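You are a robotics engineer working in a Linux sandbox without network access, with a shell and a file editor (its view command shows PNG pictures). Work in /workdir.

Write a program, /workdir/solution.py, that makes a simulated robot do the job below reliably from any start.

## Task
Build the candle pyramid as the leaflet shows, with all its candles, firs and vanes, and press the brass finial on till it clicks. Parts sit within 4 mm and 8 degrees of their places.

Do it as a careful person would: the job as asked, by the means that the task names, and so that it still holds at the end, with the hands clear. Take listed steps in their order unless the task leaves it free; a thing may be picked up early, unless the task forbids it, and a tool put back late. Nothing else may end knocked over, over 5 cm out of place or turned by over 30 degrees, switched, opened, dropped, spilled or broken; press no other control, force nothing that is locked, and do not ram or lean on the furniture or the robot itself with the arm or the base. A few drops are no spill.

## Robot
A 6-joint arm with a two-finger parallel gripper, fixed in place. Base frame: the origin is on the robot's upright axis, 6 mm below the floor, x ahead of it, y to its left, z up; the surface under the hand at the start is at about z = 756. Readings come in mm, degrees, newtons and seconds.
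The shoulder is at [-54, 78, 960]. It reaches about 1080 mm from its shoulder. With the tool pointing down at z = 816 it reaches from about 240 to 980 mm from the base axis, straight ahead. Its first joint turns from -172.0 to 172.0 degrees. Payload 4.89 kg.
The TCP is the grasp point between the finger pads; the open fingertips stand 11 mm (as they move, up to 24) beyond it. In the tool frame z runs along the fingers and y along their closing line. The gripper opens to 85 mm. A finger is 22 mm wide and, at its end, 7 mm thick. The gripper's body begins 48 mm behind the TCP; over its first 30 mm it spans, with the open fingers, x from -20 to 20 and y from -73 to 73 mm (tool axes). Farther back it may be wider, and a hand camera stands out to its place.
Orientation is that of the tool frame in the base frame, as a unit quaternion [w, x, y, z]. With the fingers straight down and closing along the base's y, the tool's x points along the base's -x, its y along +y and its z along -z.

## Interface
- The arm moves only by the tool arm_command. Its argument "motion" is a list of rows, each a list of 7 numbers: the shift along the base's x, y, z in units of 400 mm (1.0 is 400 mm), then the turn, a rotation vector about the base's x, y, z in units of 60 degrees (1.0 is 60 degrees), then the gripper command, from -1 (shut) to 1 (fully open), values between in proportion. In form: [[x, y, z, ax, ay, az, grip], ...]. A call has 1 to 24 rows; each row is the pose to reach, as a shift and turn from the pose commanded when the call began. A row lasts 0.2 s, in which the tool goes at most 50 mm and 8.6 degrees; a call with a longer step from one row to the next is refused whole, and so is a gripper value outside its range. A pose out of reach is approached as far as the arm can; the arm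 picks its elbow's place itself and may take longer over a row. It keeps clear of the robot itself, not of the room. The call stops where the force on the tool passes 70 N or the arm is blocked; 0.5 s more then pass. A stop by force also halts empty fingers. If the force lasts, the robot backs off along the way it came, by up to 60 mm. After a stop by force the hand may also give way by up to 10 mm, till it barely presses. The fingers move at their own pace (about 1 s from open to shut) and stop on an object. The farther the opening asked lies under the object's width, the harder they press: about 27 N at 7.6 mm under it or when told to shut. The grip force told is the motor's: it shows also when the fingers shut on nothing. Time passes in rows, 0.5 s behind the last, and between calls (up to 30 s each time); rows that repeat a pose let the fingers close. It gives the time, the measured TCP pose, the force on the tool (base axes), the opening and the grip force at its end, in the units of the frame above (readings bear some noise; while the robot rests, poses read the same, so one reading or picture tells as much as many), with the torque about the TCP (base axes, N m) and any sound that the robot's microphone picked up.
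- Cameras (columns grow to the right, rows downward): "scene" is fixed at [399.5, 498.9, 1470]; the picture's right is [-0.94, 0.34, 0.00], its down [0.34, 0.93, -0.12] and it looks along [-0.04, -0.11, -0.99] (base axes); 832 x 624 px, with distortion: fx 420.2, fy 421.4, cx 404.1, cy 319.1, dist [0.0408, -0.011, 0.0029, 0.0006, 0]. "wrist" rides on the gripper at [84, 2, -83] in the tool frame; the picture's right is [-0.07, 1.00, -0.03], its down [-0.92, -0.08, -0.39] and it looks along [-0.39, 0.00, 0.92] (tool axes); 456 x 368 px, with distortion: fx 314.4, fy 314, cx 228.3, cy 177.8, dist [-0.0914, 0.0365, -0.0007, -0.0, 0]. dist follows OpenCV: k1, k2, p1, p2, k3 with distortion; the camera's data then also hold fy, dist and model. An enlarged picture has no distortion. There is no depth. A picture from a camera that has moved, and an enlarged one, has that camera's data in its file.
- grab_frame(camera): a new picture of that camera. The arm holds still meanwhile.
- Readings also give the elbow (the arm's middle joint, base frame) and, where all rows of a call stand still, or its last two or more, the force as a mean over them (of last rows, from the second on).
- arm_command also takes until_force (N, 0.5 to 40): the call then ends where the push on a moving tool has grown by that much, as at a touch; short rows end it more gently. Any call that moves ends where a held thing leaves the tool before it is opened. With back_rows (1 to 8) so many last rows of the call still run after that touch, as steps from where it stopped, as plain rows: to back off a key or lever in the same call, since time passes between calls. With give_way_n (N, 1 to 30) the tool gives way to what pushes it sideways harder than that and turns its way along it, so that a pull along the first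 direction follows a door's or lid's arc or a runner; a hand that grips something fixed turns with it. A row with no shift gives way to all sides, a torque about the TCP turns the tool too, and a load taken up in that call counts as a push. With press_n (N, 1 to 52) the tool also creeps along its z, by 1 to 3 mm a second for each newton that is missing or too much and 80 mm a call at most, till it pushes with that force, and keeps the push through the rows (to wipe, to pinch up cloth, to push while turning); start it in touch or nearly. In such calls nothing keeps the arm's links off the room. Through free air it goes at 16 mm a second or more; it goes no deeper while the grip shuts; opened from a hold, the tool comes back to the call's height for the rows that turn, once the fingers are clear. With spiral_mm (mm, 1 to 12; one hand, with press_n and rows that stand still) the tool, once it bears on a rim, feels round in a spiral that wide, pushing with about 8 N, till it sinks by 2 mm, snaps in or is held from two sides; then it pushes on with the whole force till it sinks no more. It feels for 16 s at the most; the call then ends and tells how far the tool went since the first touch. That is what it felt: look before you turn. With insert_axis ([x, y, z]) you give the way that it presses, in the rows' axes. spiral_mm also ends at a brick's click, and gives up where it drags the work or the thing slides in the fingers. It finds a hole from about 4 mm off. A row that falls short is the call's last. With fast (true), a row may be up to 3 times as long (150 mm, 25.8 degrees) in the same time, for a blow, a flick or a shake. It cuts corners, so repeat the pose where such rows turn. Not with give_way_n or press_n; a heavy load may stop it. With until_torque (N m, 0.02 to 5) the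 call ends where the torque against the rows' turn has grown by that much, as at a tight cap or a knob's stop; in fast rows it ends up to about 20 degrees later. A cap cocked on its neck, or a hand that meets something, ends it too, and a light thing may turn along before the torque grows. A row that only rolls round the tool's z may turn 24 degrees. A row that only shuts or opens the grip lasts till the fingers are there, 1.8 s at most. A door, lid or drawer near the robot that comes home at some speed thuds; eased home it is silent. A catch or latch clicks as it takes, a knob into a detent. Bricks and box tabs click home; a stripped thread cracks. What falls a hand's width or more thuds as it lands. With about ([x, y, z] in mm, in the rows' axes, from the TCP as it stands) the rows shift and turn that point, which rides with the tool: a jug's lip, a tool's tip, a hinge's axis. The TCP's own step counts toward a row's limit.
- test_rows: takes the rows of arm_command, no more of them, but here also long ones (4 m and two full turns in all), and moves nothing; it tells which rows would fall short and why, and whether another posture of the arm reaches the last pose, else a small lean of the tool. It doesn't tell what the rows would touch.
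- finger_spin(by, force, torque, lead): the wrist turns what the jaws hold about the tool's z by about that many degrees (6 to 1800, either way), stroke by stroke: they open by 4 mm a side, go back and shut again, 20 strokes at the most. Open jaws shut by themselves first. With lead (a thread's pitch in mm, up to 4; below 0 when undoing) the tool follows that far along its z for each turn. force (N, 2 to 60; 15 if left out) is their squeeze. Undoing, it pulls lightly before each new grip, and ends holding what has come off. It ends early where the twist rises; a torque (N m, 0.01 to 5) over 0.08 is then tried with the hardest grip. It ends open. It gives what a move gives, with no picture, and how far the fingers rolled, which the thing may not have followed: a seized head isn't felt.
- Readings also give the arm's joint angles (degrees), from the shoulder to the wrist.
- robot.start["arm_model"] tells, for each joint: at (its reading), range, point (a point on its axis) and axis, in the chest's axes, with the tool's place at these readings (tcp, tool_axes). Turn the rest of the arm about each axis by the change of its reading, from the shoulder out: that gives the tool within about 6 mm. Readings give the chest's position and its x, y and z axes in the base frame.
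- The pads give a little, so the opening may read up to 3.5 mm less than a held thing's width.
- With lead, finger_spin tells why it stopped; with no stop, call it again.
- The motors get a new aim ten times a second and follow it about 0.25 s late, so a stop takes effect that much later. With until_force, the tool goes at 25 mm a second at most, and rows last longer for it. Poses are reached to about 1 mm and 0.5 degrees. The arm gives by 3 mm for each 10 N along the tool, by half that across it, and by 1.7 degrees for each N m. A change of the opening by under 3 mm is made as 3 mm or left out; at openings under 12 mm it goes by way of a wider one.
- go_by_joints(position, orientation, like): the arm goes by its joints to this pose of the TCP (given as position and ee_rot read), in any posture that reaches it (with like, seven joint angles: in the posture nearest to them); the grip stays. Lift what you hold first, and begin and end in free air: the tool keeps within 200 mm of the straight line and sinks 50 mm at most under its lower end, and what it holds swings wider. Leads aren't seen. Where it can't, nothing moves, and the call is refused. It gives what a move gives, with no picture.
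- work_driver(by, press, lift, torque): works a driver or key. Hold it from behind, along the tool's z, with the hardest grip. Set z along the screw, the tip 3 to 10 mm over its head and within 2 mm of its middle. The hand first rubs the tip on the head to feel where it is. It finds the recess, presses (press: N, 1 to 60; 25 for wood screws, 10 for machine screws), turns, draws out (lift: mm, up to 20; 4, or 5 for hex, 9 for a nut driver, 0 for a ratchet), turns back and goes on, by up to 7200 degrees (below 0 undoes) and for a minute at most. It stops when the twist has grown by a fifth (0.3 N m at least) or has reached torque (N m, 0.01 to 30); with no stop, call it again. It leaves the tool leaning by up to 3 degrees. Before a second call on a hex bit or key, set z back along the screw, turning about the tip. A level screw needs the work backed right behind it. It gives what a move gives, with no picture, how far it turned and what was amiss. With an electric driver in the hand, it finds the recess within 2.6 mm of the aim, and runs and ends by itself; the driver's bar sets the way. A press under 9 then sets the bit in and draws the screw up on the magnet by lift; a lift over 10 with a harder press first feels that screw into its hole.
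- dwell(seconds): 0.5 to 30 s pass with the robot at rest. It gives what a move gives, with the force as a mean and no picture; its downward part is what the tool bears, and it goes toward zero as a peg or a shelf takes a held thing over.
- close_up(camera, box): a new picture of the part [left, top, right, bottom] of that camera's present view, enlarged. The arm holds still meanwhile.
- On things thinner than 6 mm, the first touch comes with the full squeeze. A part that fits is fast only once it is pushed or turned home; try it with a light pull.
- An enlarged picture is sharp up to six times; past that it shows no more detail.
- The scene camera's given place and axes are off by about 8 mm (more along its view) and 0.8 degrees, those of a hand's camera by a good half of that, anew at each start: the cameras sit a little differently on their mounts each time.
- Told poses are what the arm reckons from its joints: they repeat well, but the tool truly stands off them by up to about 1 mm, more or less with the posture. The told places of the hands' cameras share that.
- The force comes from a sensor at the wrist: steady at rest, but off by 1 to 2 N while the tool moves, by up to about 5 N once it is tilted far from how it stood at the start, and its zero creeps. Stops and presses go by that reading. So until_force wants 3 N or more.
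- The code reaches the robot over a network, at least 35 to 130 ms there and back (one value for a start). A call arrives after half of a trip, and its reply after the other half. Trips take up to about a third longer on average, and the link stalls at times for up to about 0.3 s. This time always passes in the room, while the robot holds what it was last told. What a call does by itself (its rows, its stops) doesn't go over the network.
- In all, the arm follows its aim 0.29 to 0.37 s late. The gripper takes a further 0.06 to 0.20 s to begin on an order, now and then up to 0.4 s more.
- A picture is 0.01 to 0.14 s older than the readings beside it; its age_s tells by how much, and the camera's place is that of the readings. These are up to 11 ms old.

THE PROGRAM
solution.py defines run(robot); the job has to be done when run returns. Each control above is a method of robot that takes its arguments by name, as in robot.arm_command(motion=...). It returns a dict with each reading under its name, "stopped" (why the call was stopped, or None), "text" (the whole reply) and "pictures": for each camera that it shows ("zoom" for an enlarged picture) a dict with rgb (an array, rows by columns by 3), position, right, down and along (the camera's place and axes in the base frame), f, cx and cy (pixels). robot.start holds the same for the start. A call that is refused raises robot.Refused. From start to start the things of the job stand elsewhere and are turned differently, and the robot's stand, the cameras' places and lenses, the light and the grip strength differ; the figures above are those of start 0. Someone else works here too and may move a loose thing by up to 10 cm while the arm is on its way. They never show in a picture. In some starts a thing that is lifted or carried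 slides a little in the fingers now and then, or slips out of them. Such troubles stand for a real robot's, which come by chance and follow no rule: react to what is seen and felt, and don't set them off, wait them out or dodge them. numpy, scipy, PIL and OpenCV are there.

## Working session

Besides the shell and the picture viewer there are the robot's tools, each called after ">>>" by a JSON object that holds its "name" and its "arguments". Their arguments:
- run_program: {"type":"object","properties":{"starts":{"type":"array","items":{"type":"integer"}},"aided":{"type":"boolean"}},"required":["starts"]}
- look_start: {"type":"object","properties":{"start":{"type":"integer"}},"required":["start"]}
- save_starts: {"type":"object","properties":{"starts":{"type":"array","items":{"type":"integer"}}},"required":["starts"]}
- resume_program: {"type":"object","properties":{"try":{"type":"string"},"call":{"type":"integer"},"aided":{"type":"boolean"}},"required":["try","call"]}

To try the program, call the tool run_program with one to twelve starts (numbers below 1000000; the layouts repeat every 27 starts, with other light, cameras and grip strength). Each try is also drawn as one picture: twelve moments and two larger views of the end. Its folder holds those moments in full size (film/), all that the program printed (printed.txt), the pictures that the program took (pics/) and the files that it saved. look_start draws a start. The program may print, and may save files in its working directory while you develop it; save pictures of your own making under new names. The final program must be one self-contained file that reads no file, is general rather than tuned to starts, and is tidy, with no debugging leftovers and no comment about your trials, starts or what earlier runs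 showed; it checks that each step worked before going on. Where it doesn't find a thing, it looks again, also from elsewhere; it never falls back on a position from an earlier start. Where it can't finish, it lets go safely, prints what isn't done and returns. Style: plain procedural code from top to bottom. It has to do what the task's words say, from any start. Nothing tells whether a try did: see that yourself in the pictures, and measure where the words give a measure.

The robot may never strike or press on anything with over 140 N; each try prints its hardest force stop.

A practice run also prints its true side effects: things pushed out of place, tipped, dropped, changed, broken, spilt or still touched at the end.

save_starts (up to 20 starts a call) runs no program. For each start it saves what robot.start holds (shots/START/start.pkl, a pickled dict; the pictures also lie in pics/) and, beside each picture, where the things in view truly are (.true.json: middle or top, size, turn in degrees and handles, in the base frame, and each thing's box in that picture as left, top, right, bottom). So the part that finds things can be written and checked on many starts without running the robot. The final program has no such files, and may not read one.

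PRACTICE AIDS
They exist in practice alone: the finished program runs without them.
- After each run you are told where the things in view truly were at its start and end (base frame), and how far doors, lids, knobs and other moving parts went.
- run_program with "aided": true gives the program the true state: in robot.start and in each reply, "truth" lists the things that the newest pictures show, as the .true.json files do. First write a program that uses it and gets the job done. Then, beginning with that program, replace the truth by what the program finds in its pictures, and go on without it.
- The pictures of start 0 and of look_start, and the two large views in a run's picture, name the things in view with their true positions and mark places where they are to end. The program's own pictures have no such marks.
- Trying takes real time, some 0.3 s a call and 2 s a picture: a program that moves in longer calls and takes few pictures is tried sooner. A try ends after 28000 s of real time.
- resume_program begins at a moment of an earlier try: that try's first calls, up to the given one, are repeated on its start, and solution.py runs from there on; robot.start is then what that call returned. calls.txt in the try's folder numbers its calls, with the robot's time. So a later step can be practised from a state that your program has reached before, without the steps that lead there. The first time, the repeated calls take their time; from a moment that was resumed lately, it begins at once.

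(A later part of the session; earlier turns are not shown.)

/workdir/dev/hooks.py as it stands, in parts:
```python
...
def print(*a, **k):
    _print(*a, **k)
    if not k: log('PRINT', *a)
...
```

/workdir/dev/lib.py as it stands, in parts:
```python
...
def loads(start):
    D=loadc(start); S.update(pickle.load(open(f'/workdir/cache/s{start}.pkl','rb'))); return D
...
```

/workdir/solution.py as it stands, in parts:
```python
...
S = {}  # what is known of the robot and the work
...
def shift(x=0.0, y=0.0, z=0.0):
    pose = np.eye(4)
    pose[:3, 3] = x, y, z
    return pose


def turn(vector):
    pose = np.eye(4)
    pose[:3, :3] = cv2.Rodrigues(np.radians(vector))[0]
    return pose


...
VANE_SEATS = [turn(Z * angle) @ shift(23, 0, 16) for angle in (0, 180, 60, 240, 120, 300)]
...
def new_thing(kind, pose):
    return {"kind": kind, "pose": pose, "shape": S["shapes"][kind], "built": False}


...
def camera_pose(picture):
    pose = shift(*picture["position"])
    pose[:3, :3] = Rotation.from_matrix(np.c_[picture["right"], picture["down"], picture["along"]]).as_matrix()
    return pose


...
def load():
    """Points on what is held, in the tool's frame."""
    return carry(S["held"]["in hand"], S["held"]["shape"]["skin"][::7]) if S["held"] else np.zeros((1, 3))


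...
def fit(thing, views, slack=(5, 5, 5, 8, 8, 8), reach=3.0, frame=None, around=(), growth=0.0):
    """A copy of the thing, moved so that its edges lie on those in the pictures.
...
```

>>> {"name": "run_program", "arguments": {"starts": [813992,556270,702698,946722,369252,868613,574333,115753,342602,985389,305304,976111]}}

```text
start 813992: the program ran to its end; ended at 1361 s after 975 calls; force stops 0; side effects: none; picture: runs/030_start813992/film.png
truly, at the start (base frame, mm): red pyramid candle middle [568.0, 488.0, 790.0], turned 171.0 degrees; red pyramid candle middle [567.0, 532.0, 790.0], turned 126.0 degrees; red pyramid candle middle [565.0, 576.0, 790.0], turned 99.0 degrees; red pyramid candle middle [564.0, 620.0, 790.0], turned -11.0 degrees; white turntable middle [228.0, 452.0, 771.0], turned 168.0 degrees; green peg fir middle [589.0, 457.0, 781.0], turned 105.0 degrees; green peg fir middle [516.0, 414.0, 774.0], turned 3.0 degrees; green peg fir middle [436.0, 488.0, 781.0], turned 62.0 degrees; pyramid shaft middle [620.0, 481.0, 823.0], turned -94.0 degrees; turned pillar middle [637.0, 546.0, 816.0], turned 2.0 degrees; turned pillar middle [635.0, 603.0, 816.0], turned -65.0 degrees; pyramid crossbar middle [663.0, 747.0, 761.0], turned -77.0 degrees; vane hub middle [339.0, 440.0, 763.0], turned -163.0 degrees; pyramid vane middle [114.0, 467.0, 769.0], turned -178.0 degrees; pyramid vane middle [113.0, 514.0, 769.0], turned -178.0 degrees; pyramid vane middle [111.0, 561.0, 769.0], turned -178.0 degrees
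truly, at the end (base frame, mm): red pyramid candle middle [262.0, 677.0, 807.0], turned -74.0 degrees; red pyramid candle middle [439.0, 683.0, 807.0], turned 151.0 degrees; red pyramid candle middle [442.0, 593.0, 807.0], turned -173.0 degrees; red pyramid candle middle [266.0, 587.0, 807.0], turned 14.0 degrees; white turntable middle [352.0, 635.0, 791.0], turned 120.0 degrees; green peg fir middle [336.0, 663.0, 802.0], turned -44.0 degrees; green peg fir middle [336.0, 606.0, 802.0], turned 69.0 degrees; turned pillar middle [416.0, 637.0, 819.0], turned 12.0 degrees; turned pillar middle [288.0, 633.0, 819.0], turned -39.0 degrees; pyramid crossbar middle [352.0, 635.0, 872.0], turned -178.0 degrees; vane hub middle [352.0, 634.0, 906.0], turned 180.0 degrees; pyramid vane middle [383.0, 579.0, 912.0], turned -60.0 degrees; pyramid vane middle [416.0, 633.0, 913.0], turned 0.0 degrees; pyramid vane middle [289.0, 635.0, 912.0], turned 180.0 degrees; pyramid vane middle [384.0, 688.0, 913.0], turned 60.0 degrees; pyramid vane middle [321.0, 689.0, 913.0], turned 120.0 degrees
Setback: a finial slipped out of the fingers.
The pyramid is built.

start 556270: the program ran to its end; ended at 1294 s after 950 calls; force stops 0; side effects: none; picture: runs/030_start556270/film.png
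truly, at the start (base frame, mm): red pyramid candle middle [799.0, 283.0, 790.0], turned 123.0 degrees; red pyramid candle middle [810.0, 329.0, 790.0], turned -14.0 degrees; red pyramid candle middle [821.0, 374.0, 790.0], turned 4.0 degrees; red pyramid candle middle [833.0, 419.0, 790.0], turned -14.0 degrees; white turntable middle [474.0, 358.0, 770.0], turned -145.0 degrees; green peg fir middle [948.0, 253.0, 772.0], turned 78.0 degrees; green peg fir middle [887.0, 194.0, 772.0], turned 107.0 degrees; green peg fir middle [934.0, 301.0, 780.0], turned 41.0 degrees; pyramid shaft middle [853.0, 250.0, 824.0], turned -33.0 degrees; turned pillar middle [885.0, 323.0, 817.0], turned -14.0 degrees; turned pillar middle [900.0, 381.0, 817.0], turned -14.0 degrees; pyramid crossbar middle [932.0, 490.0, 759.0], turned 69.0 degrees; vane hub middle [615.0, 344.0, 761.0], turned -95.0 degrees; pyramid vane middle [285.0, 369.0, 755.0], turned 18.0 degrees; pyramid vane middle [344.0, 444.0, 767.0], turned 166.0 degrees; pyramid vane middle [356.0, 492.0, 767.0], turned 166.0 degrees
truly, at the end (base frame, mm): red pyramid candle middle [544.0, 566.0, 808.0], turned 63.0 degrees; red pyramid candle middle [701.0, 428.0, 808.0], turned 3.0 degrees; red pyramid candle middle [724.0, 520.0, 808.0], turned 3.0 degrees; red pyramid candle middle [521.0, 473.0, 808.0], turned -5.0 degrees; white turntable middle [623.0, 496.0, 791.0], turned -135.0 degrees; green peg fir middle [656.0, 487.0, 802.0], turned 19.0 degrees; green peg fir middle [598.0, 472.0, 802.0], turned 74.0 degrees; green peg fir middle [613.0, 530.0, 802.0], turned 37.0 degrees; pyramid shaft middle [623.0, 496.0, 861.0], turned -15.0 degrees; turned pillar middle [688.0, 481.0, 820.0], turned -7.0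 degrees; turned pillar middle [557.0, 514.0, 820.0], turned -6.0 degrees; pyramid crossbar middle [622.0, 497.0, 876.0], turned -14.0 degrees; vane hub middle [623.0, 496.0, 912.0], turned -14.0 degrees; pyramid vane middle [669.0, 544.0, 919.0], turned 46.0 degrees; pyramid vane middle [558.0, 511.0, 919.0], turned 166.0 degrees; pyramid vane middle [642.0, 432.0, 919.0], turned -74.0 degrees
The pyramid is built.

start 702698: the program ran to its end; ended at 1402 s after 1008 calls; force stops 0; side effects: none; picture: runs/030_start702698/film.png
truly, at the start (base frame, mm): red pyramid candle middle [568.0, 488.0, 790.0], turned 171.0 degrees; red pyramid candle middle [567.0, 532.0, 790.0], turned 126.0 degrees; red pyramid candle middle [565.0, 576.0, 790.0], turned 99.0 degrees; red pyramid candle middle [564.0, 620.0, 790.0], turned -11.0 degrees; white turntable middle [228.0, 452.0, 771.0], turned 168.0 degrees; green peg fir middle [589.0, 457.0, 781.0], turned 105.0 degrees; green peg fir middle [516.0, 414.0, 774.0], turned 3.0 degrees; green peg fir middle [436.0, 488.0, 781.0], turned 62.0 degrees; pyramid shaft middle [620.0, 481.0, 823.0], turned -94.0 degrees; turned pillar middle [637.0, 546.0, 816.0], turned 2.0 degrees; turned pillar middle [635.0, 603.0, 816.0], turned -65.0 degrees; pyramid crossbar middle [663.0, 747.0, 761.0], turned -77.0 degrees; vane hub middle [339.0, 440.0, 763.0], turned -163.0 degrees; pyramid vane middle [114.0, 467.0, 769.0], turned -178.0 degrees; pyramid vane middle [113.0, 514.0, 769.0], turned -178.0 degrees; pyramid vane middle [111.0, 561.0, 769.0], turned -178.0 degrees
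truly, at the end (base frame, mm): red pyramid candle middle [263.0, 677.0, 807.0], turned -79.0 degrees; red pyramid candle middle [439.0, 683.0, 807.0], turned 157.0 degrees; red pyramid candle middle [442.0, 593.0, 807.0], turned -173.0 degrees; red pyramid candle middle [266.0, 587.0, 807.0], turned 5.0 degrees; white turntable middle [352.0, 635.0, 791.0], turned 122.0 degrees; green peg fir middle [337.0, 606.0, 802.0], turned 77.0 degrees; turned pillar middle [289.0, 633.0, 819.0], turned 33.0 degrees; turned pillar middle [416.0, 637.0, 819.0], turned -57.0 degrees; pyramid crossbar middle [352.0, 635.0, 872.0], turned -178.0 degrees; vane hub middle [351.0, 635.0, 906.0], turned -179.0 degrees; pyramid vane middle [288.0, 633.0, 912.0], turned -179.0 degrees; pyramid vane middle [414.0, 637.0, 913.0], turned 1.0 degrees; pyramid vane middle [384.0, 581.0, 913.0], turned -59.0 degrees; pyramid vane middle [321.0, 579.0, 912.0], turned -119.0 degrees; pyramid vane middle [318.0, 689.0, 912.0], turned 121.0 degrees; pyramid vane middle [382.0, 691.0, 913.0], turned 61.0 degrees
Setback: a vane is not where it was.
The pyramid is built.

start 946722: the program ran to its end; ended at 1304 s after 985 calls; force stops 0; side effects: none; picture: runs/030_start946722/film.png
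truly, at the start (base frame, mm): red pyramid candle middle [551.0, 587.0, 797.0], turned 125.0 degrees; red pyramid candle middle [530.0, 652.0, 797.0], turned -141.0 degrees; red pyramid candle middle [505.0, 694.0, 797.0], turned -170.0 degrees; red pyramid candle middle [520.0, 741.0, 797.0], turned 112.0 degrees; white turntable middle [241.0, 576.0, 778.0], turned -142.0 degrees; green peg fir middle [364.0, 529.0, 780.0], turned 23.0 degrees; green peg fir middle [506.0, 545.0, 780.0], turned 6.0 degrees; green peg fir middle [579.0, 616.0, 788.0], turned 40.0 degrees; pyramid shaft middle [626.0, 616.0, 829.0], turned 65.0 degrees; turned pillar middle [599.0, 673.0, 823.0], turned -117.0 degrees; turned pillar middle [592.0, 729.0, 823.0], turned 7.0 degrees; pyramid crossbar middle [583.0, 903.0, 766.0], turned 105.0 degrees; vane hub middle [338.0, 608.0, 769.0], turned 125.0 degrees; pyramid vane middle [81.0, 549.0, 775.0], turned -173.0 degrees; pyramid vane middle [76.0, 596.0, 775.0], turned -173.0 degrees; pyramid vane middle [70.0, 643.0, 775.0], turned -173.0 degrees
truly, at the end (base frame, mm): red pyramid candle middle [223.0, 682.0, 814.0], turned 156.0 degrees; red pyramid candle middle [399.0, 704.0, 814.0], turned -166.0 degrees; red pyramid candle middle [389.0, 794.0, 814.0], turned -172.0 degrees; red pyramid candle middle [212.0, 772.0, 814.0], turned 126.0 degrees; white turntable middle [305.0, 738.0, 798.0], turned -112.0 degrees; green peg fir middle [293.0, 707.0, 809.0], turned -10.0 degrees; green peg fir middle [285.0, 764.0, 809.0], turned -18.0 degrees; turned pillar middle [369.0, 746.0, 826.0], turned -102.0 degrees; turned pillar middle [242.0, 731.0, 826.0], turned 31.0 degrees; pyramid crossbar middle [306.0, 739.0,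 879.0], turned 7.0 degrees; vane hub middle [306.0, 738.0, 913.0], turned 127.0 degrees; pyramid vane middle [369.0, 746.0, 920.0], turned 7.0 degrees; pyramid vane middle [344.0, 687.0, 920.0], turned -53.0 degrees; pyramid vane middle [267.0, 789.0, 920.0], turned 127.0 degrees; pyramid vane middle [281.0, 679.0, 920.0], turned -113.0 degrees; pyramid vane middle [330.0, 797.0, 920.0], turned 67.0 degrees
The pyramid is built.

start 369252: the program ran to its end; ended at 1457 s after 1014 calls; force stops 0; side effects: none; picture: runs/030_start369252/film.png
truly, at the start (base frame, mm): red pyramid candle middle [730.0, 247.0, 799.0], turned -13.0 degrees; red pyramid candle middle [740.0, 290.0, 799.0], turned 77.0 degrees; red pyramid candle middle [750.0, 333.0, 799.0], turned 96.0 degrees; red pyramid candle middle [759.0, 376.0, 799.0], turned 151.0 degrees; white turntable middle [416.0, 277.0, 780.0], turned -107.0 degrees; green peg fir middle [723.0, 352.0, 790.0], turned -69.0 degrees; green peg fir middle [778.0, 179.0, 782.0], turned -173.0 degrees; green peg fir middle [890.0, 264.0, 782.0], turned -114.0 degrees; pyramid shaft middle [799.0, 231.0, 831.0], turned 144.0 degrees; turned pillar middle [812.0, 286.0, 825.0], turned -13.0 degrees; turned pillar middle [804.0, 359.0, 825.0], turned -84.0 degrees; pyramid crossbar middle [837.0, 463.0, 770.0], turned 85.0 degrees; vane hub middle [535.0, 257.0, 771.0], turned 120.0 degrees; pyramid vane middle [284.0, 342.0, 777.0], turned 167.0 degrees; pyramid vane middle [295.0, 388.0, 777.0], turned 167.0 degrees; pyramid vane middle [305.0, 434.0, 777.0], turned 167.0 degrees
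truly, at the end (base frame, mm): red pyramid candle middle [634.0, 381.0, 816.0], turned -13.0 degrees; red pyramid candle middle [462.0, 420.0, 816.0], turned 72.0 degrees; red pyramid candle middle [481.0, 508.0, 816.0], turned 130.0 degrees; red pyramid candle middle [654.0, 470.0, 816.0], turned -117.0 degrees; white turntable middle [558.0, 444.0, 800.0], turned -132.0 degrees; green peg fir middle [548.0, 476.0, 811.0], turned 52.0 degrees; green peg fir middle [536.0, 420.0, 810.0], turned -158.0 degrees; green peg fir middle [590.0, 437.0, 811.0], turned -162.0 degrees; turned pillar middle [620.0, 431.0, 828.0], turned -13.0 degrees; turned pillar middle [495.0, 459.0, 828.0], turned -72.0 degrees; pyramid crossbar middle [558.0, 444.0, 881.0], turned -12.0 degrees; vane hub middle [559.0, 445.0, 914.0], turned 107.0 degrees; pyramid vane middle [540.0, 506.0, 921.0], turned 107.0 degrees; pyramid vane middle [621.0, 432.0, 921.0], turned -13.0 degrees; pyramid vane middle [577.0, 385.0, 922.0], turned -73.0 degrees; pyramid vane middle [516.0, 398.0, 922.0], turned -133.0 degrees
Setback: a finial slipped out of the fingers.
The pyramid is built.

start 868613: the program ran to its end; ended at 1866 s after 1215 calls; force stops 0; side effects: none; picture: runs/030_start868613/film.png
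truly, at the start (base frame, mm): red pyramid candle middle [568.0, 488.0, 790.0], turned 171.0 degrees; red pyramid candle middle [567.0, 532.0, 790.0], turned 126.0 degrees; red pyramid candle middle [565.0, 576.0, 790.0], turned 99.0 degrees; red pyramid candle middle [564.0, 620.0, 790.0], turned -11.0 degrees; white turntable middle [228.0, 452.0, 771.0], turned 168.0 degrees; green peg fir middle [589.0, 457.0, 781.0], turned 105.0 degrees; green peg fir middle [516.0, 414.0, 774.0], turned 3.0 degrees; green peg fir middle [436.0, 488.0, 781.0], turned 62.0 degrees; pyramid shaft middle [620.0, 481.0, 823.0], turned -94.0 degrees; turned pillar middle [637.0, 546.0, 816.0], turned 2.0 degrees; turned pillar middle [635.0, 603.0, 816.0], turned -65.0 degrees; pyramid crossbar middle [663.0, 747.0, 761.0], turned -77.0 degrees; vane hub middle [339.0, 440.0, 763.0], turned -163.0 degrees; pyramid vane middle [114.0, 467.0, 769.0], turned -178.0 degrees; pyramid vane middle [113.0, 514.0, 769.0], turned -178.0 degrees; pyramid vane middle [111.0, 561.0, 769.0], turned -178.0 degrees
truly, at the end (base frame, mm): red pyramid candle middle [263.0, 676.0, 807.0], turned -75.0 degrees; red pyramid candle middle [442.0, 592.0, 807.0], turned 103.0 degrees; red pyramid candle middle [265.0, 586.0, 807.0], turned -160.0 degrees; red pyramid candle middle [439.0, 682.0, 807.0], turned -5.0 degrees; white turntable middle [352.0, 634.0, 791.0], turned 124.0 degrees; green peg fir middle [334.0, 661.0, 802.0], turned -46.0 degrees; green peg fir middle [338.0, 605.0, 802.0], turned 22.0 degrees; green peg fir middle [384.0, 636.0, 802.0], turned 32.0 degrees; pyramid shaft middle [352.0, 634.0, 857.0], turned -66.0 degrees; turned pillar middle [416.0, 636.0, 819.0],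 turned 13.0 degrees; turned pillar middle [288.0, 633.0, 819.0], turned -48.0 degrees; pyramid crossbar middle [353.0, 634.0, 872.0], turned -178.0 degrees; vane hub middle [352.0, 633.0, 906.0], turned -177.0 degrees; pyramid vane middle [380.0, 690.0, 913.0], turned 63.0 degrees; pyramid vane middle [289.0, 630.0, 912.0], turned -177.0 degrees; pyramid vane middle [317.0, 686.0, 913.0], turned 123.0 degrees
Setback: a vane slipped out of the fingers.
Setback: the vane did not stay where it was put.
Setback: the vane did not stay where it was put.
Setback: a vane slipped out of the fingers.
Setback: the vane did not stay where it was put.
Setback: the vane sits too badly in the fingers to be placed.
The pyramid is built.

start 574333: the program ran to its end; ended at 1256 s after 976 calls; force stops 0; side effects: none; picture: runs/030_start574333/film.png
truly, at the start (base frame, mm): red pyramid candle middle [799.0, 283.0, 790.0], turned 123.0 degrees; red pyramid candle middle [810.0, 329.0, 790.0], turned -14.0 degrees; red pyramid candle middle [821.0, 374.0, 790.0], turned 4.0 degrees; red pyramid candle middle [833.0, 419.0, 790.0], turned -14.0 degrees; white turntable middle [474.0, 358.0, 770.0], turned -145.0 degrees; green peg fir middle [948.0, 253.0, 772.0], turned 78.0 degrees; green peg fir middle [887.0, 194.0, 772.0], turned 107.0 degrees; green peg fir middle [934.0, 301.0, 780.0], turned 41.0 degrees; pyramid shaft middle [853.0, 250.0, 824.0], turned -33.0 degrees; turned pillar middle [885.0, 323.0, 817.0], turned -14.0 degrees; turned pillar middle [900.0, 381.0, 817.0], turned -14.0 degrees; pyramid crossbar middle [932.0, 490.0, 759.0], turned 69.0 degrees; vane hub middle [615.0, 344.0, 761.0], turned -95.0 degrees; pyramid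 vane middle [285.0, 369.0, 755.0], turned 18.0 degrees; pyramid vane middle [344.0, 444.0, 767.0], turned 166.0 degrees; pyramid vane middle [356.0, 492.0, 767.0], turned 166.0 degrees
truly, at the end (base frame, mm): red pyramid candle middle [725.0, 520.0, 808.0], turned 132.0 degrees; red pyramid candle middle [544.0, 566.0, 808.0], turned 0.0 degrees; red pyramid candle middle [701.0, 428.0, 808.0], turned 19.0 degrees; red pyramid candle middle [521.0, 474.0, 808.0], turned -12.0 degrees; white turntable middle [623.0, 497.0, 791.0], turned -135.0 degrees; green peg fir middle [599.0, 472.0, 802.0], turned 53.0 degrees; green peg fir middle [656.0, 487.0, 802.0], turned 59.0 degrees; green peg fir middle [614.0, 530.0, 802.0], turned 41.0 degrees; turned pillar middle [688.0, 481.0, 820.0], turned -13.0 degrees; turned pillar middle [557.0, 513.0, 820.0], turned 11.0 degrees; pyramid crossbar middle [622.0, 497.0, 876.0], turned -14.0 degrees; vane hub middle [623.0, 497.0, 912.0], turned -74.0 degrees; pyramid vane middle [669.0, 545.0, 919.0], turned 46.0 degrees; pyramid vane middle [558.0, 513.0, 919.0], turned 166.0 degrees; pyramid vane middle [605.0, 561.0, 919.0], turned 106.0 degrees; pyramid vane middle [641.0, 432.0, 919.0], turned -74.0 degrees
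Setback: a vane slipped out of the fingers.
The pyramid is built.

start 115753: the program ran to its end; ended at 1536 s after 1053 calls; force stops 0; side effects: none; picture: runs/030_start115753/film.png
truly, at the start (base frame, mm): red pyramid candle middle [754.0, 363.0, 792.0], turned -178.0 degrees; red pyramid candle middle [759.0, 429.0, 792.0], turned -141.0 degrees; red pyramid candle middle [766.0, 473.0, 792.0], turned -9.0 degrees; red pyramid candle middle [773.0, 517.0, 792.0], turned 74.0 degrees; white turntable middle [440.0, 466.0, 773.0], turned -16.0 degrees; green peg fir middle [908.0, 419.0, 775.0], turned 85.0 degrees; green peg fir middle [897.0, 351.0, 775.0], turned 47.0 degrees; green peg fir middle [650.0, 333.0, 775.0], turned 64.0 degrees; pyramid shaft middle [794.0, 368.0, 825.0], turned -153.0 degrees; turned pillar middle [831.0, 430.0, 818.0], turned -9.0 degrees; turned pillar middle [840.0, 486.0, 818.0], turned -9.0 degrees; pyramid crossbar middle [805.0, 603.0, 762.0], turned -24.0 degrees; vane hub middle [561.0, 409.0, 764.0], turned -17.0 degrees; pyramid vane middle [297.0, 450.0, 770.0], turned 171.0 degrees; pyramid vane middle [304.0, 497.0, 770.0], turned 171.0 degrees; pyramid vane middle [312.0, 544.0, 770.0], turned 171.0 degrees
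truly, at the end (base frame, mm): red pyramid candle middle [484.0, 631.0, 809.0], turned -148.0 degrees; red pyramid candle middle [470.0, 541.0, 809.0], turned -104.0 degrees; red pyramid candle middle [647.0, 514.0, 809.0], turned -4.0 degrees; red pyramid candle middle [660.0, 604.0, 809.0], turned 80.0 degrees; white turntable middle [565.0, 573.0, 793.0], turned -11.0 degrees; green peg fir middle [597.0, 566.0, 804.0], turned 172.0 degrees; green peg fir middle [543.0, 548.0, 804.0], turned 73.0 degrees; green peg fir middle [554.0, 604.0, 804.0], turned 92.0 degrees; pyramid shaft middle [565.0, 573.0, 860.0], turned -136.0 degrees; turned pillar middle [629.0, 563.0, 821.0], turned 11.0 degrees; turned pillar middle [502.0, 582.0, 821.0], turned 51.0 degrees; pyramid crossbar middle [565.0, 573.0, 874.0], turned -8.0 degrees; vane hub middle [565.0, 573.0, 908.0], turned -8.0 degrees; pyramid vane middle [526.0, 522.0, 916.0], turned -128.0 degrees; pyramid vane middle [628.0, 565.0, 916.0], turned -8.0 degrees; pyramid vane middle [540.0, 632.0, 915.0], turned 112.0 degrees
Setback: a fir slipped out of the fingers.
The pyramid is built.

start 342602: the program ran to its end; ended at 1272 s after 946 calls; force stops 0; side effects: none; picture: runs/030_start342602/film.png
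truly, at the start (base frame, mm): red pyramid candle middle [675.0, 336.0, 795.0], turned 12.0 degrees; red pyramid candle middle [687.0, 403.0, 795.0], turned -103.0 degrees; red pyramid candle middle [675.0, 458.0, 795.0], turned 24.0 degrees; red pyramid candle middle [705.0, 489.0, 795.0], turned 19.0 degrees; white turntable middle [358.0, 419.0, 776.0], turned -155.0 degrees; green peg fir middle [462.0, 436.0, 786.0], turned -157.0 degrees; green peg fir middle [721.0, 285.0, 778.0], turned 15.0 degrees; green peg fir middle [450.0, 376.0, 786.0], turned 175.0 degrees; pyramid shaft middle [766.0, 334.0, 827.0], turned 41.0 degrees; turned pillar middle [758.0, 400.0, 821.0], turned 92.0 degrees; turned pillar middle [770.0, 455.0, 821.0], turned -156.0 degrees; pyramid crossbar middle [858.0, 505.0, 758.0], turned 79.0 degrees; vane hub middle [514.0, 336.0, 765.0], turned 164.0 degrees; pyramid vane middle [232.0, 450.0, 773.0], turned 168.0 degrees; pyramid vane middle [242.0, 495.0, 773.0], turned 168.0 degrees; pyramid vane middle [252.0, 541.0, 773.0], turned 168.0 degrees
truly, at the end (base frame, mm): red pyramid candle middle [407.0, 529.0, 812.0], turned 48.0 degrees; red pyramid candle middle [580.0, 493.0, 812.0], turned -115.0 degrees; red pyramid candle middle [598.0, 581.0, 812.0], turned 25.0 degrees; red pyramid candle middle [426.0, 617.0, 812.0], turned 32.0 degrees; white turntable middle [503.0, 555.0, 796.0], turned -132.0 degrees; green peg fir middle [493.0, 586.0, 806.0], turned -97.0 degrees; green peg fir middle [481.0, 531.0, 806.0], turned -41.0 degrees; green peg fir middle [535.0, 548.0, 806.0], turned 143.0 degrees; turned pillar middle [441.0, 569.0, 824.0], turned 108.0 degrees; turned pillar middle [565.0, 541.0, 824.0],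 turned -141.0 degrees; pyramid crossbar middle [503.0, 555.0, 876.0], turned -12.0 degrees; vane hub middle [503.0, 555.0, 910.0], turned 109.0 degrees; pyramid vane middle [524.0, 495.0, 917.0], turned -71.0 degrees; pyramid vane middle [483.0, 615.0, 917.0], turned 109.0 degrees; pyramid vane middle [441.0, 567.0, 917.0], turned 169.0 degrees; pyramid vane middle [462.0, 507.0, 917.0], turned -131.0 degrees
The pyramid is built.

start 985389: the program ran to its end; ended at 1473 s after 1046 calls; force stops 0; side effects: none; picture: runs/030_start985389/film.png
truly, at the start (base frame, mm): red pyramid candle middle [818.0, 250.0, 801.0], turned 127.0 degrees; red pyramid candle middle [828.0, 295.0, 801.0], turned 62.0 degrees; red pyramid candle middle [839.0, 339.0, 801.0], turned 117.0 degrees; red pyramid candle middle [823.0, 378.0, 801.0], turned -130.0 degrees; white turntable middle [500.0, 311.0, 781.0], turned 5.0 degrees; green peg fir middle [873.0, 354.0, 792.0], turned 146.0 degrees; green peg fir middle [490.0, 439.0, 792.0], turned -70.0 degrees; green peg fir middle [710.0, 314.0, 792.0], turned 40.0 degrees; pyramid shaft middle [915.0, 348.0, 834.0], turned 163.0 degrees; turned pillar middle [902.0, 291.0, 828.0], turned -13.0 degrees; turned pillar middle [889.0, 209.0, 828.0], turned 119.0 degrees; pyramid crossbar middle [965.0, 443.0, 771.0], turned -36.0 degrees; vane hub middle [619.0, 299.0, 773.0], turned -179.0 degrees; pyramid vane middle [358.0, 350.0, 779.0], turned 167.0 degrees; pyramid vane middle [369.0, 397.0, 779.0], turned 167.0 degrees; pyramid vane middle [380.0, 444.0, 779.0], turned 167.0 degrees
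truly, at the end (base frame, mm): red pyramid candle middle [740.0, 480.0, 818.0], turned 151.0 degrees; red pyramid candle middle [541.0, 430.0, 818.0], turned 63.0 degrees; red pyramid candle middle [719.0, 389.0, 818.0], turned 127.0 degrees; red pyramid candle middle [562.0, 521.0, 818.0], turned -72.0 degrees; white turntable middle [641.0, 455.0, 802.0], turned -12.0 degrees; green peg fir middle [630.0, 487.0, 813.0], turned -137.0 degrees; green peg fir middle [674.0, 448.0, 813.0], turned -98.0 degrees; green peg fir middle [619.0, 430.0, 813.0], turned 47.0 degrees; turned pillar middle [576.0, 469.0, 831.0], turned 14.0 degrees; turned pillar middle [705.0, 440.0, 831.0], turned 133.0 degrees; pyramid crossbar middle [641.0, 455.0, 885.0], turned -13.0 degrees; vane hub middle [640.0, 456.0, 920.0], turned 168.0 degrees; pyramid vane middle [660.0, 393.0, 928.0], turned -72.0 degrees; pyramid vane middle [704.0, 442.0, 928.0], turned -12.0 degrees; pyramid vane middle [596.0, 407.0, 927.0], turned -132.0 degrees; pyramid vane middle [684.0, 504.0, 928.0], turned 48.0 degrees
Setback: a fir slipped out of the fingers.
The pyramid is built.

start 305304: the program ran to its end; ended at 1327 s after 944 calls; force stops 0; side effects: none; picture: runs/030_start305304/film.png
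truly, at the start (base frame, mm): red pyramid candle middle [725.0, 417.0, 790.0], turned 25.0 degrees; red pyramid candle middle [727.0, 491.0, 790.0], turned -40.0 degrees; red pyramid candle middle [751.0, 522.0, 790.0], turned -13.0 degrees; red pyramid candle middle [736.0, 581.0, 790.0], turned -107.0 degrees; white turntable middle [386.0, 483.0, 771.0], turned -166.0 degrees; green peg fir middle [343.0, 576.0, 781.0], turned 60.0 degrees; green peg fir middle [355.0, 412.0, 773.0], turned 94.0 degrees; green peg fir middle [881.0, 494.0, 773.0], turned 77.0 degrees; pyramid shaft middle [816.0, 427.0, 823.0], turned -148.0 degrees; turned pillar middle [800.0, 497.0, 816.0], turned 155.0 degrees; turned pillar middle [806.0, 554.0, 816.0], turned -6.0 degrees; pyramid crossbar middle [817.0, 683.0, 760.0], turned 81.0 degrees; vane hub middle [578.0, 403.0, 760.0], turned 165.0 degrees; pyramid vane middle [261.0, 487.0, 768.0], turned 174.0 degrees; pyramid vane middle [265.0, 534.0, 768.0], turned 174.0 degrees; pyramid vane middle [270.0, 582.0, 768.0], turned 174.0 degrees
truly, at the end (base frame, mm): red pyramid candle middle [430.0, 588.0, 807.0], turned 44.0 degrees; red pyramid candle middle [618.0, 662.0, 807.0], turned -21.0 degrees; red pyramid candle middle [439.0, 679.0, 808.0], turned 22.0 degrees; red pyramid candle middle [609.0, 571.0, 807.0], turned -99.0 degrees; white turntable middle [524.0, 625.0, 791.0], turned -125.0 degrees; green peg fir middle [510.0, 655.0, 802.0], turned 168.0 degrees; green peg fir middle [505.0, 598.0, 802.0], turned 92.0 degrees; green peg fir middle [557.0, 622.0, 802.0], turned -145.0 degrees; pyramid shaft middle [524.0, 625.0, 858.0], turned -137.0 degrees; turned pillar middle [589.0, 619.0, 819.0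], turned 158.0 degrees; turned pillar middle [459.0, 631.0, 819.0], turned 27.0 degrees; pyramid crossbar middle [524.0, 625.0, 873.0], turned -5.0 degrees; vane hub middle [525.0, 625.0, 908.0], turned 175.0 degrees; pyramid vane middle [498.0, 684.0, 914.0], turned 115.0 degrees; pyramid vane middle [589.0, 620.0, 915.0], turned -5.0 degrees; pyramid vane middle [488.0, 572.0, 915.0], turned -125.0 degrees
The pyramid is built.

start 976111: the program ran to its end; ended at 1372 s after 1004 calls; force stops 0; side effects: none; picture: runs/030_start976111/film.png
truly, at the start (base frame, mm): red pyramid candle middle [628.0, 480.0, 799.0], turned -129.0 degrees; red pyramid candle middle [592.0, 558.0, 799.0], turned -68.0 degrees; red pyramid candle middle [640.0, 578.0, 799.0], turned -62.0 degrees; red pyramid candle middle [596.0, 641.0, 799.0], turned 113.0 degrees; white turntable middle [294.0, 473.0, 780.0], turned -13.0 degrees; green peg fir middle [719.0, 632.0, 790.0], turned 131.0 degrees; green peg fir middle [514.0, 490.0, 790.0], turned -87.0 degrees; green peg fir middle [757.0, 456.0, 783.0], turned -32.0 degrees; pyramid shaft middle [662.0, 615.0, 832.0], turned 53.0 degrees; turned pillar middle [688.0, 559.0, 825.0], turned 94.0 degrees; turned pillar middle [669.0, 479.0, 825.0], turned -43.0 degrees; pyramid crossbar middle [689.0, 728.0, 770.0], turned 62.0 degrees; vane hub middle [431.0, 473.0, 772.0], turned -177.0 degrees; pyramid vane middle [160.0, 507.0, 778.0], turned 179.0 degrees; pyramid vane middle [161.0, 554.0, 778.0], turned 179.0 degrees; pyramid vane middle [161.0, 601.0, 778.0], turned 179.0 degrees
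truly, at the end (base frame, mm): red pyramid candle middle [496.0, 706.0, 816.0], turned -105.0 degrees; red pyramid candle middle [319.0, 710.0, 816.0], turned -49.0 degrees; red pyramid candle middle [318.0, 619.0, 816.0], turned -10.0 degrees; red pyramid candle middle [495.0, 616.0, 816.0], turned 119.0 degrees; white turntable middle [407.0, 662.0, 800.0], turned 1.0 degrees; green peg fir middle [439.0, 663.0, 811.0], turned 101.0 degrees; green peg fir middle [390.0, 690.0, 811.0], turned -11.0 degrees; green peg fir middle [391.0, 634.0, 811.0], turned 58.0 degrees; pyramid shaft middle [407.0, 663.0, 867.0], turned 77.0 degrees; turned pillar middle [343.0, 664.0, 829.0], turned 113.0 degrees; turned pillar middle [471.0, 661.0, 829.0], turned -31.0 degrees; pyramid crossbar middle [407.0, 662.0, 881.0], turned -1.0 degrees; vane hub middle [406.0, 662.0, 915.0], turned -179.0 degrees; pyramid vane middle [375.0, 607.0, 922.0], turned -119.0 degrees; pyramid vane middle [374.0, 717.0, 922.0], turned 121.0 degrees; pyramid vane middle [439.0, 608.0, 922.0], turned -59.0 degrees
Setback: a vane slipped out of the fingers.
The pyramid is built.
```

```bash
cd /workdir && ls runs/030_start868613/film; cat runs/030_start868613/printed.txt | tail -3; python3 - <<'EOF'
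import cv2,glob,numpy as np
ims=[]
for r in sorted(glob.glob('runs/030_*')):
    im=cv2.imread(r+'/film.png')[600:1000,712:1208]; im=cv2.resize(im,(397,320),interpolation=cv2.INTER_AREA)
    cv2.putText(im,r[14:],(4,312),0,.6,(0,255,0),2); ims.append(im)
cv2.imwrite('dev/a.png',np.vstack([np.hstack(ims[i:i+4]) for i in (0,4,8)]))
EOF
```

```text
00_0s.png
01_51s.png
02_122s.png
03_190s.png
04_301s.png
05_420s.png
06_646s.png
07_857s.png
08_1054s.png
09_1310s.png
10_1532s.png
11_1866s.png
Setback: the vane did not stay where it was put.
Setback: the vane sits too badly in the fingers to be placed.
The pyramid is built.
```

View /workdir/dev/a.png

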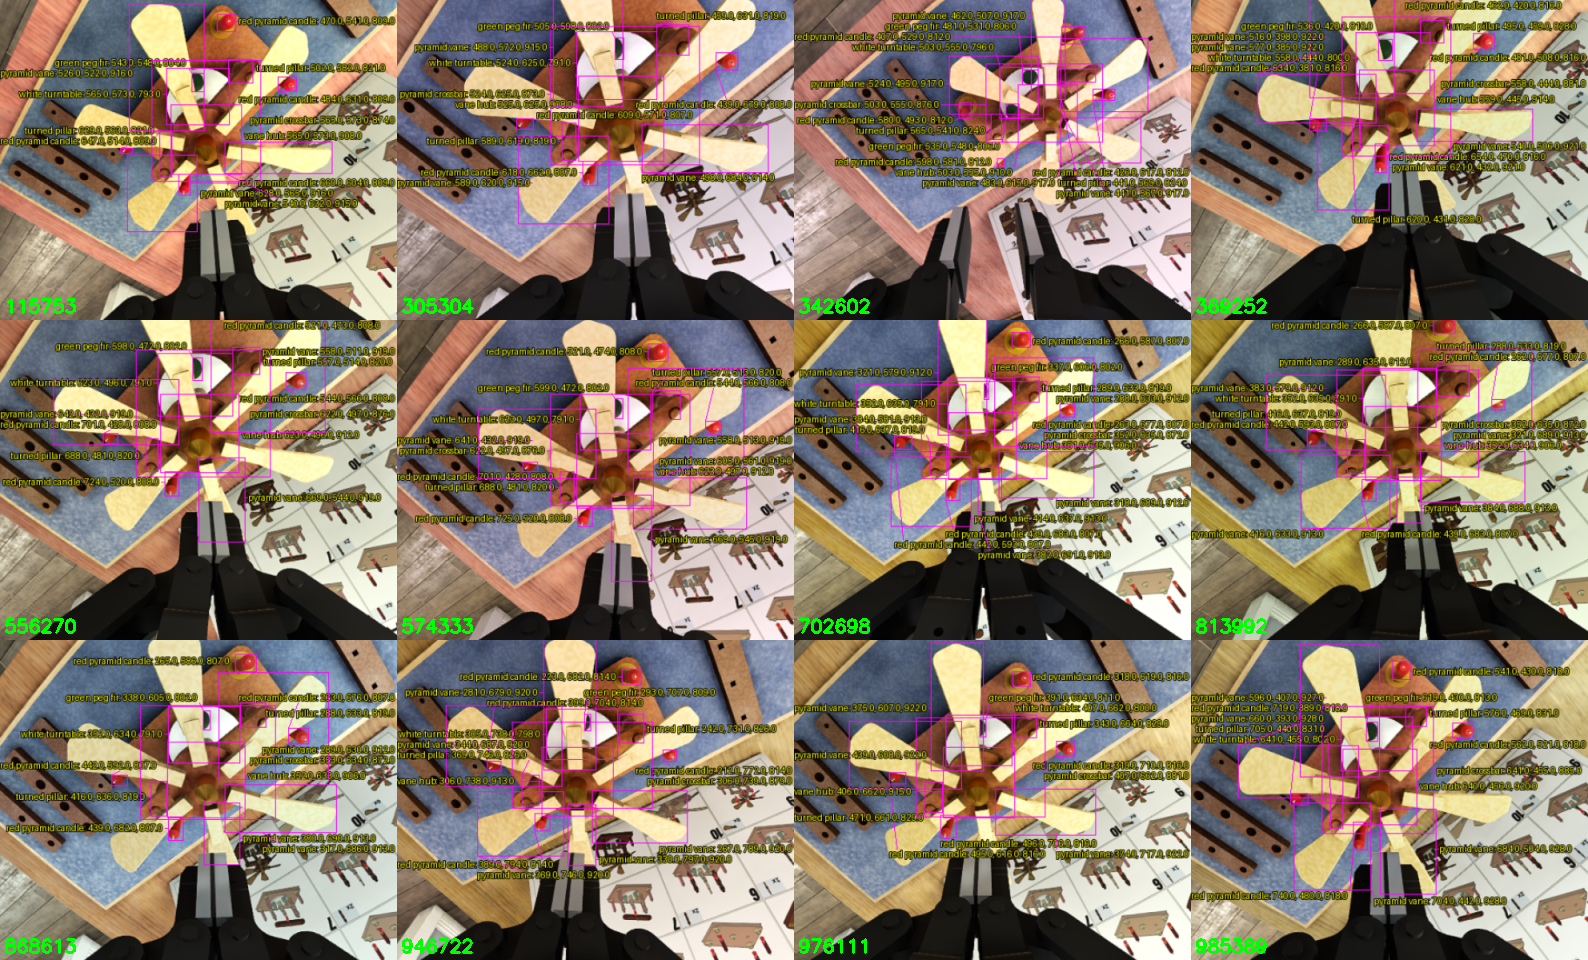

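```bash
cd /workdir && grep -h "heard" runs/0[12]*/log.txt | grep -o "'heard': '[^']*'" | sed 's/[0-9.]\+/N/g' | sort | uniq -c | sort -rn | head; for f in runs/02[035]*/log.txt runs/029*/log.txt; do grep -B1 -m1 "snap" $f | sed 's/.*F \[/[/; s/\] T.*//' | awk '{printf "%s ", $NF} END{printf "| "}'; done; echo; grep -h "seated finial" runs/02*/log.txt | sed 's/.*finial \[//; s/\].*//' | awk '{printf "%s ",$3}'; echo; tail -32 runs/030_start342602/calls.txt | awk '{printf "%s:%s ",$1,substr($4,1,1)}'; ls runs/030_start342602/pics | sort -n | tail -6
```

```text
     50 'heard': 'snap'
      8 'heard': 'thud'
      1 'heard': 'thud, thud'
1.6 15.8 | 1.3 11.5 | 1.2 11.4 | | 23.2 26.9 | 0.6 2.7 | 1.8 8.5 | 1.3 43.6 | 1.5 23.9 | 1.6 21.1 | 1.4 16.6 | 0. 10.9 | 1.8 36.1 | 1.3 15.4 | | 0.5 1.6 | press -0.3 | 0.2 15.3 | press -0.4 | 1. 10.1 | press 0. | 0.8 15.6 | 1.3 7.5 | 6.3 8.8 | 2.6 47. | | other 0. | | 1.3 16.5 | 1. 7.9 | 0.7 15.2 | 1.2 16.6 | 1.2 28.4 | 1.6 12.4 | 1.1 2.3 | 1.1 16.9 | 1.1 22.6 | 0.9 11.5 | 
1.66 1.59 1.38 1.59 0.05 1.67 1.61 1.65 1.92 1.6 1.8 1.3 1.41 1.63 1.69 1.47 1.39 0.34 1.71 1.13 1.3 1.57 2.14 2.04 1.88 2.09 1.72 1.38 1.71 1.35 2.03 1.91 1.76 1.86 0.85 2.28 1.34 1.66 1.06 
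915:c 916:a 917:c 918:a 919:c 920:c 921:a 922:c 923:c 924:a 925:c 926:a 927:a 928:a 929:a 930:a 931:a 932:a 933:a 934:a 935:a 936:a 937:a 938:a 939:a 940:a 941:a 942:c 943:a 944:c 945:a 946:a 982_zoom.json
982_zoom.png
999_zoom.json
999_zoom.png
1001_zoom.json
1001_zoom.png
```

```bash
cd /workdir && cat > /tmp/f.py <<'EOF'
exec(open('/workdir/dev/lib.py').read())
for run,hub,yaw in (('030_start342602',[503,555,910],109),('027_start504332',[503,555,910],-132)):
    loads(134); sc=S['scale']; V=[]
    for f in sorted(glob.glob(f'/workdir/runs/{run}/pics/*_zoom.json'),key=lambda f:int(os.path.basename(f).split('_')[0]))[-2:]:
        j=json.load(open(f)); eye=camera_pose(j)
        V.append(dict(rgb=cv2.imread(f[:-4]+'png')[...,::-1].copy(),f=j['f'],centre=np.array([j['cx'],j['cy']]),eye=eye,tool=shift(z=500)@eye,width=24,distance=190))
    rng=np.random.default_rng(0); out=[]
    # align the two uncalibrated views on the hub, then fit the finial
    H=new_thing('hub',shift(*hub)@turn(Z*yaw)@shift(z=-8*sc)); F=new_thing('finial',H['pose']@shift(z=16*sc)); vanes=[new_thing('vane',H['pose']@shift(*s[:3,3]*(sc-1))@s) for s in VANE_SEATS]
    for v in V:
        h=max((fit(dict(H,pose=shift(*rng.normal(0,3,2))@H['pose']),[v],(5,5,0.01,0.01,0.01,3),around=[F]+vanes) for _ in range(30)),key=lambda f:f['support'])
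        v['eye']=shift(*(H['pose']-h['pose'])[:3,3])@v['eye']; out.append(round(float(h['support']),2))
    f=max((fit(dict(F,pose=shift(*rng.normal(0,1,3))@F['pose']),V,(2,2,3,1,1,1),around=[H]+vanes) for _ in range(20)),key=lambda f:f['support'])
    print(run,out,'finial above hub top',(f['pose']-F['pose'])[:3,3],round(f['support'],2))
EOF
python3 /tmp/f.py; cmp solution.py runs/030_start342602/solution.py && echo same; grep -nE "open\(|pickle|DEV|log\(|truth" solution.py | grep -v "np.log"; head -24 solution.py
```

```text
030_start342602 [0.19, 0.3] finial above hub top [-0.3  -0.66  0.43] 0.47
027_start504332 [0.39, 0.54] finial above hub top [ 0.36 -0.3   2.64] 0.5
same
253:# Colours as log(red / green) and log(blue / green): the palest and the deepest shade, and the tolerance.
"""Builds the candle pyramid: finds every part with the hand camera, plans a grasp, fits it and checks it."""
import functools
import itertools

import cv2
import numpy as np
from scipy.optimize import least_squares
from scipy.spatial import ConvexHull, cKDTree
from scipy.spatial.transform import Rotation

# Lengths are in mm and angles in degrees. A pose is a 4 x 4 matrix.
X, Y, Z = np.eye(3)
S = {}  # what is known of the robot and the work


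# ---------------------------------------------------------------- poses

def shift(x=0.0, y=0.0, z=0.0):
    pose = np.eye(4)
    pose[:3, 3] = x, y, z
    return pose


def turn(vector):
```

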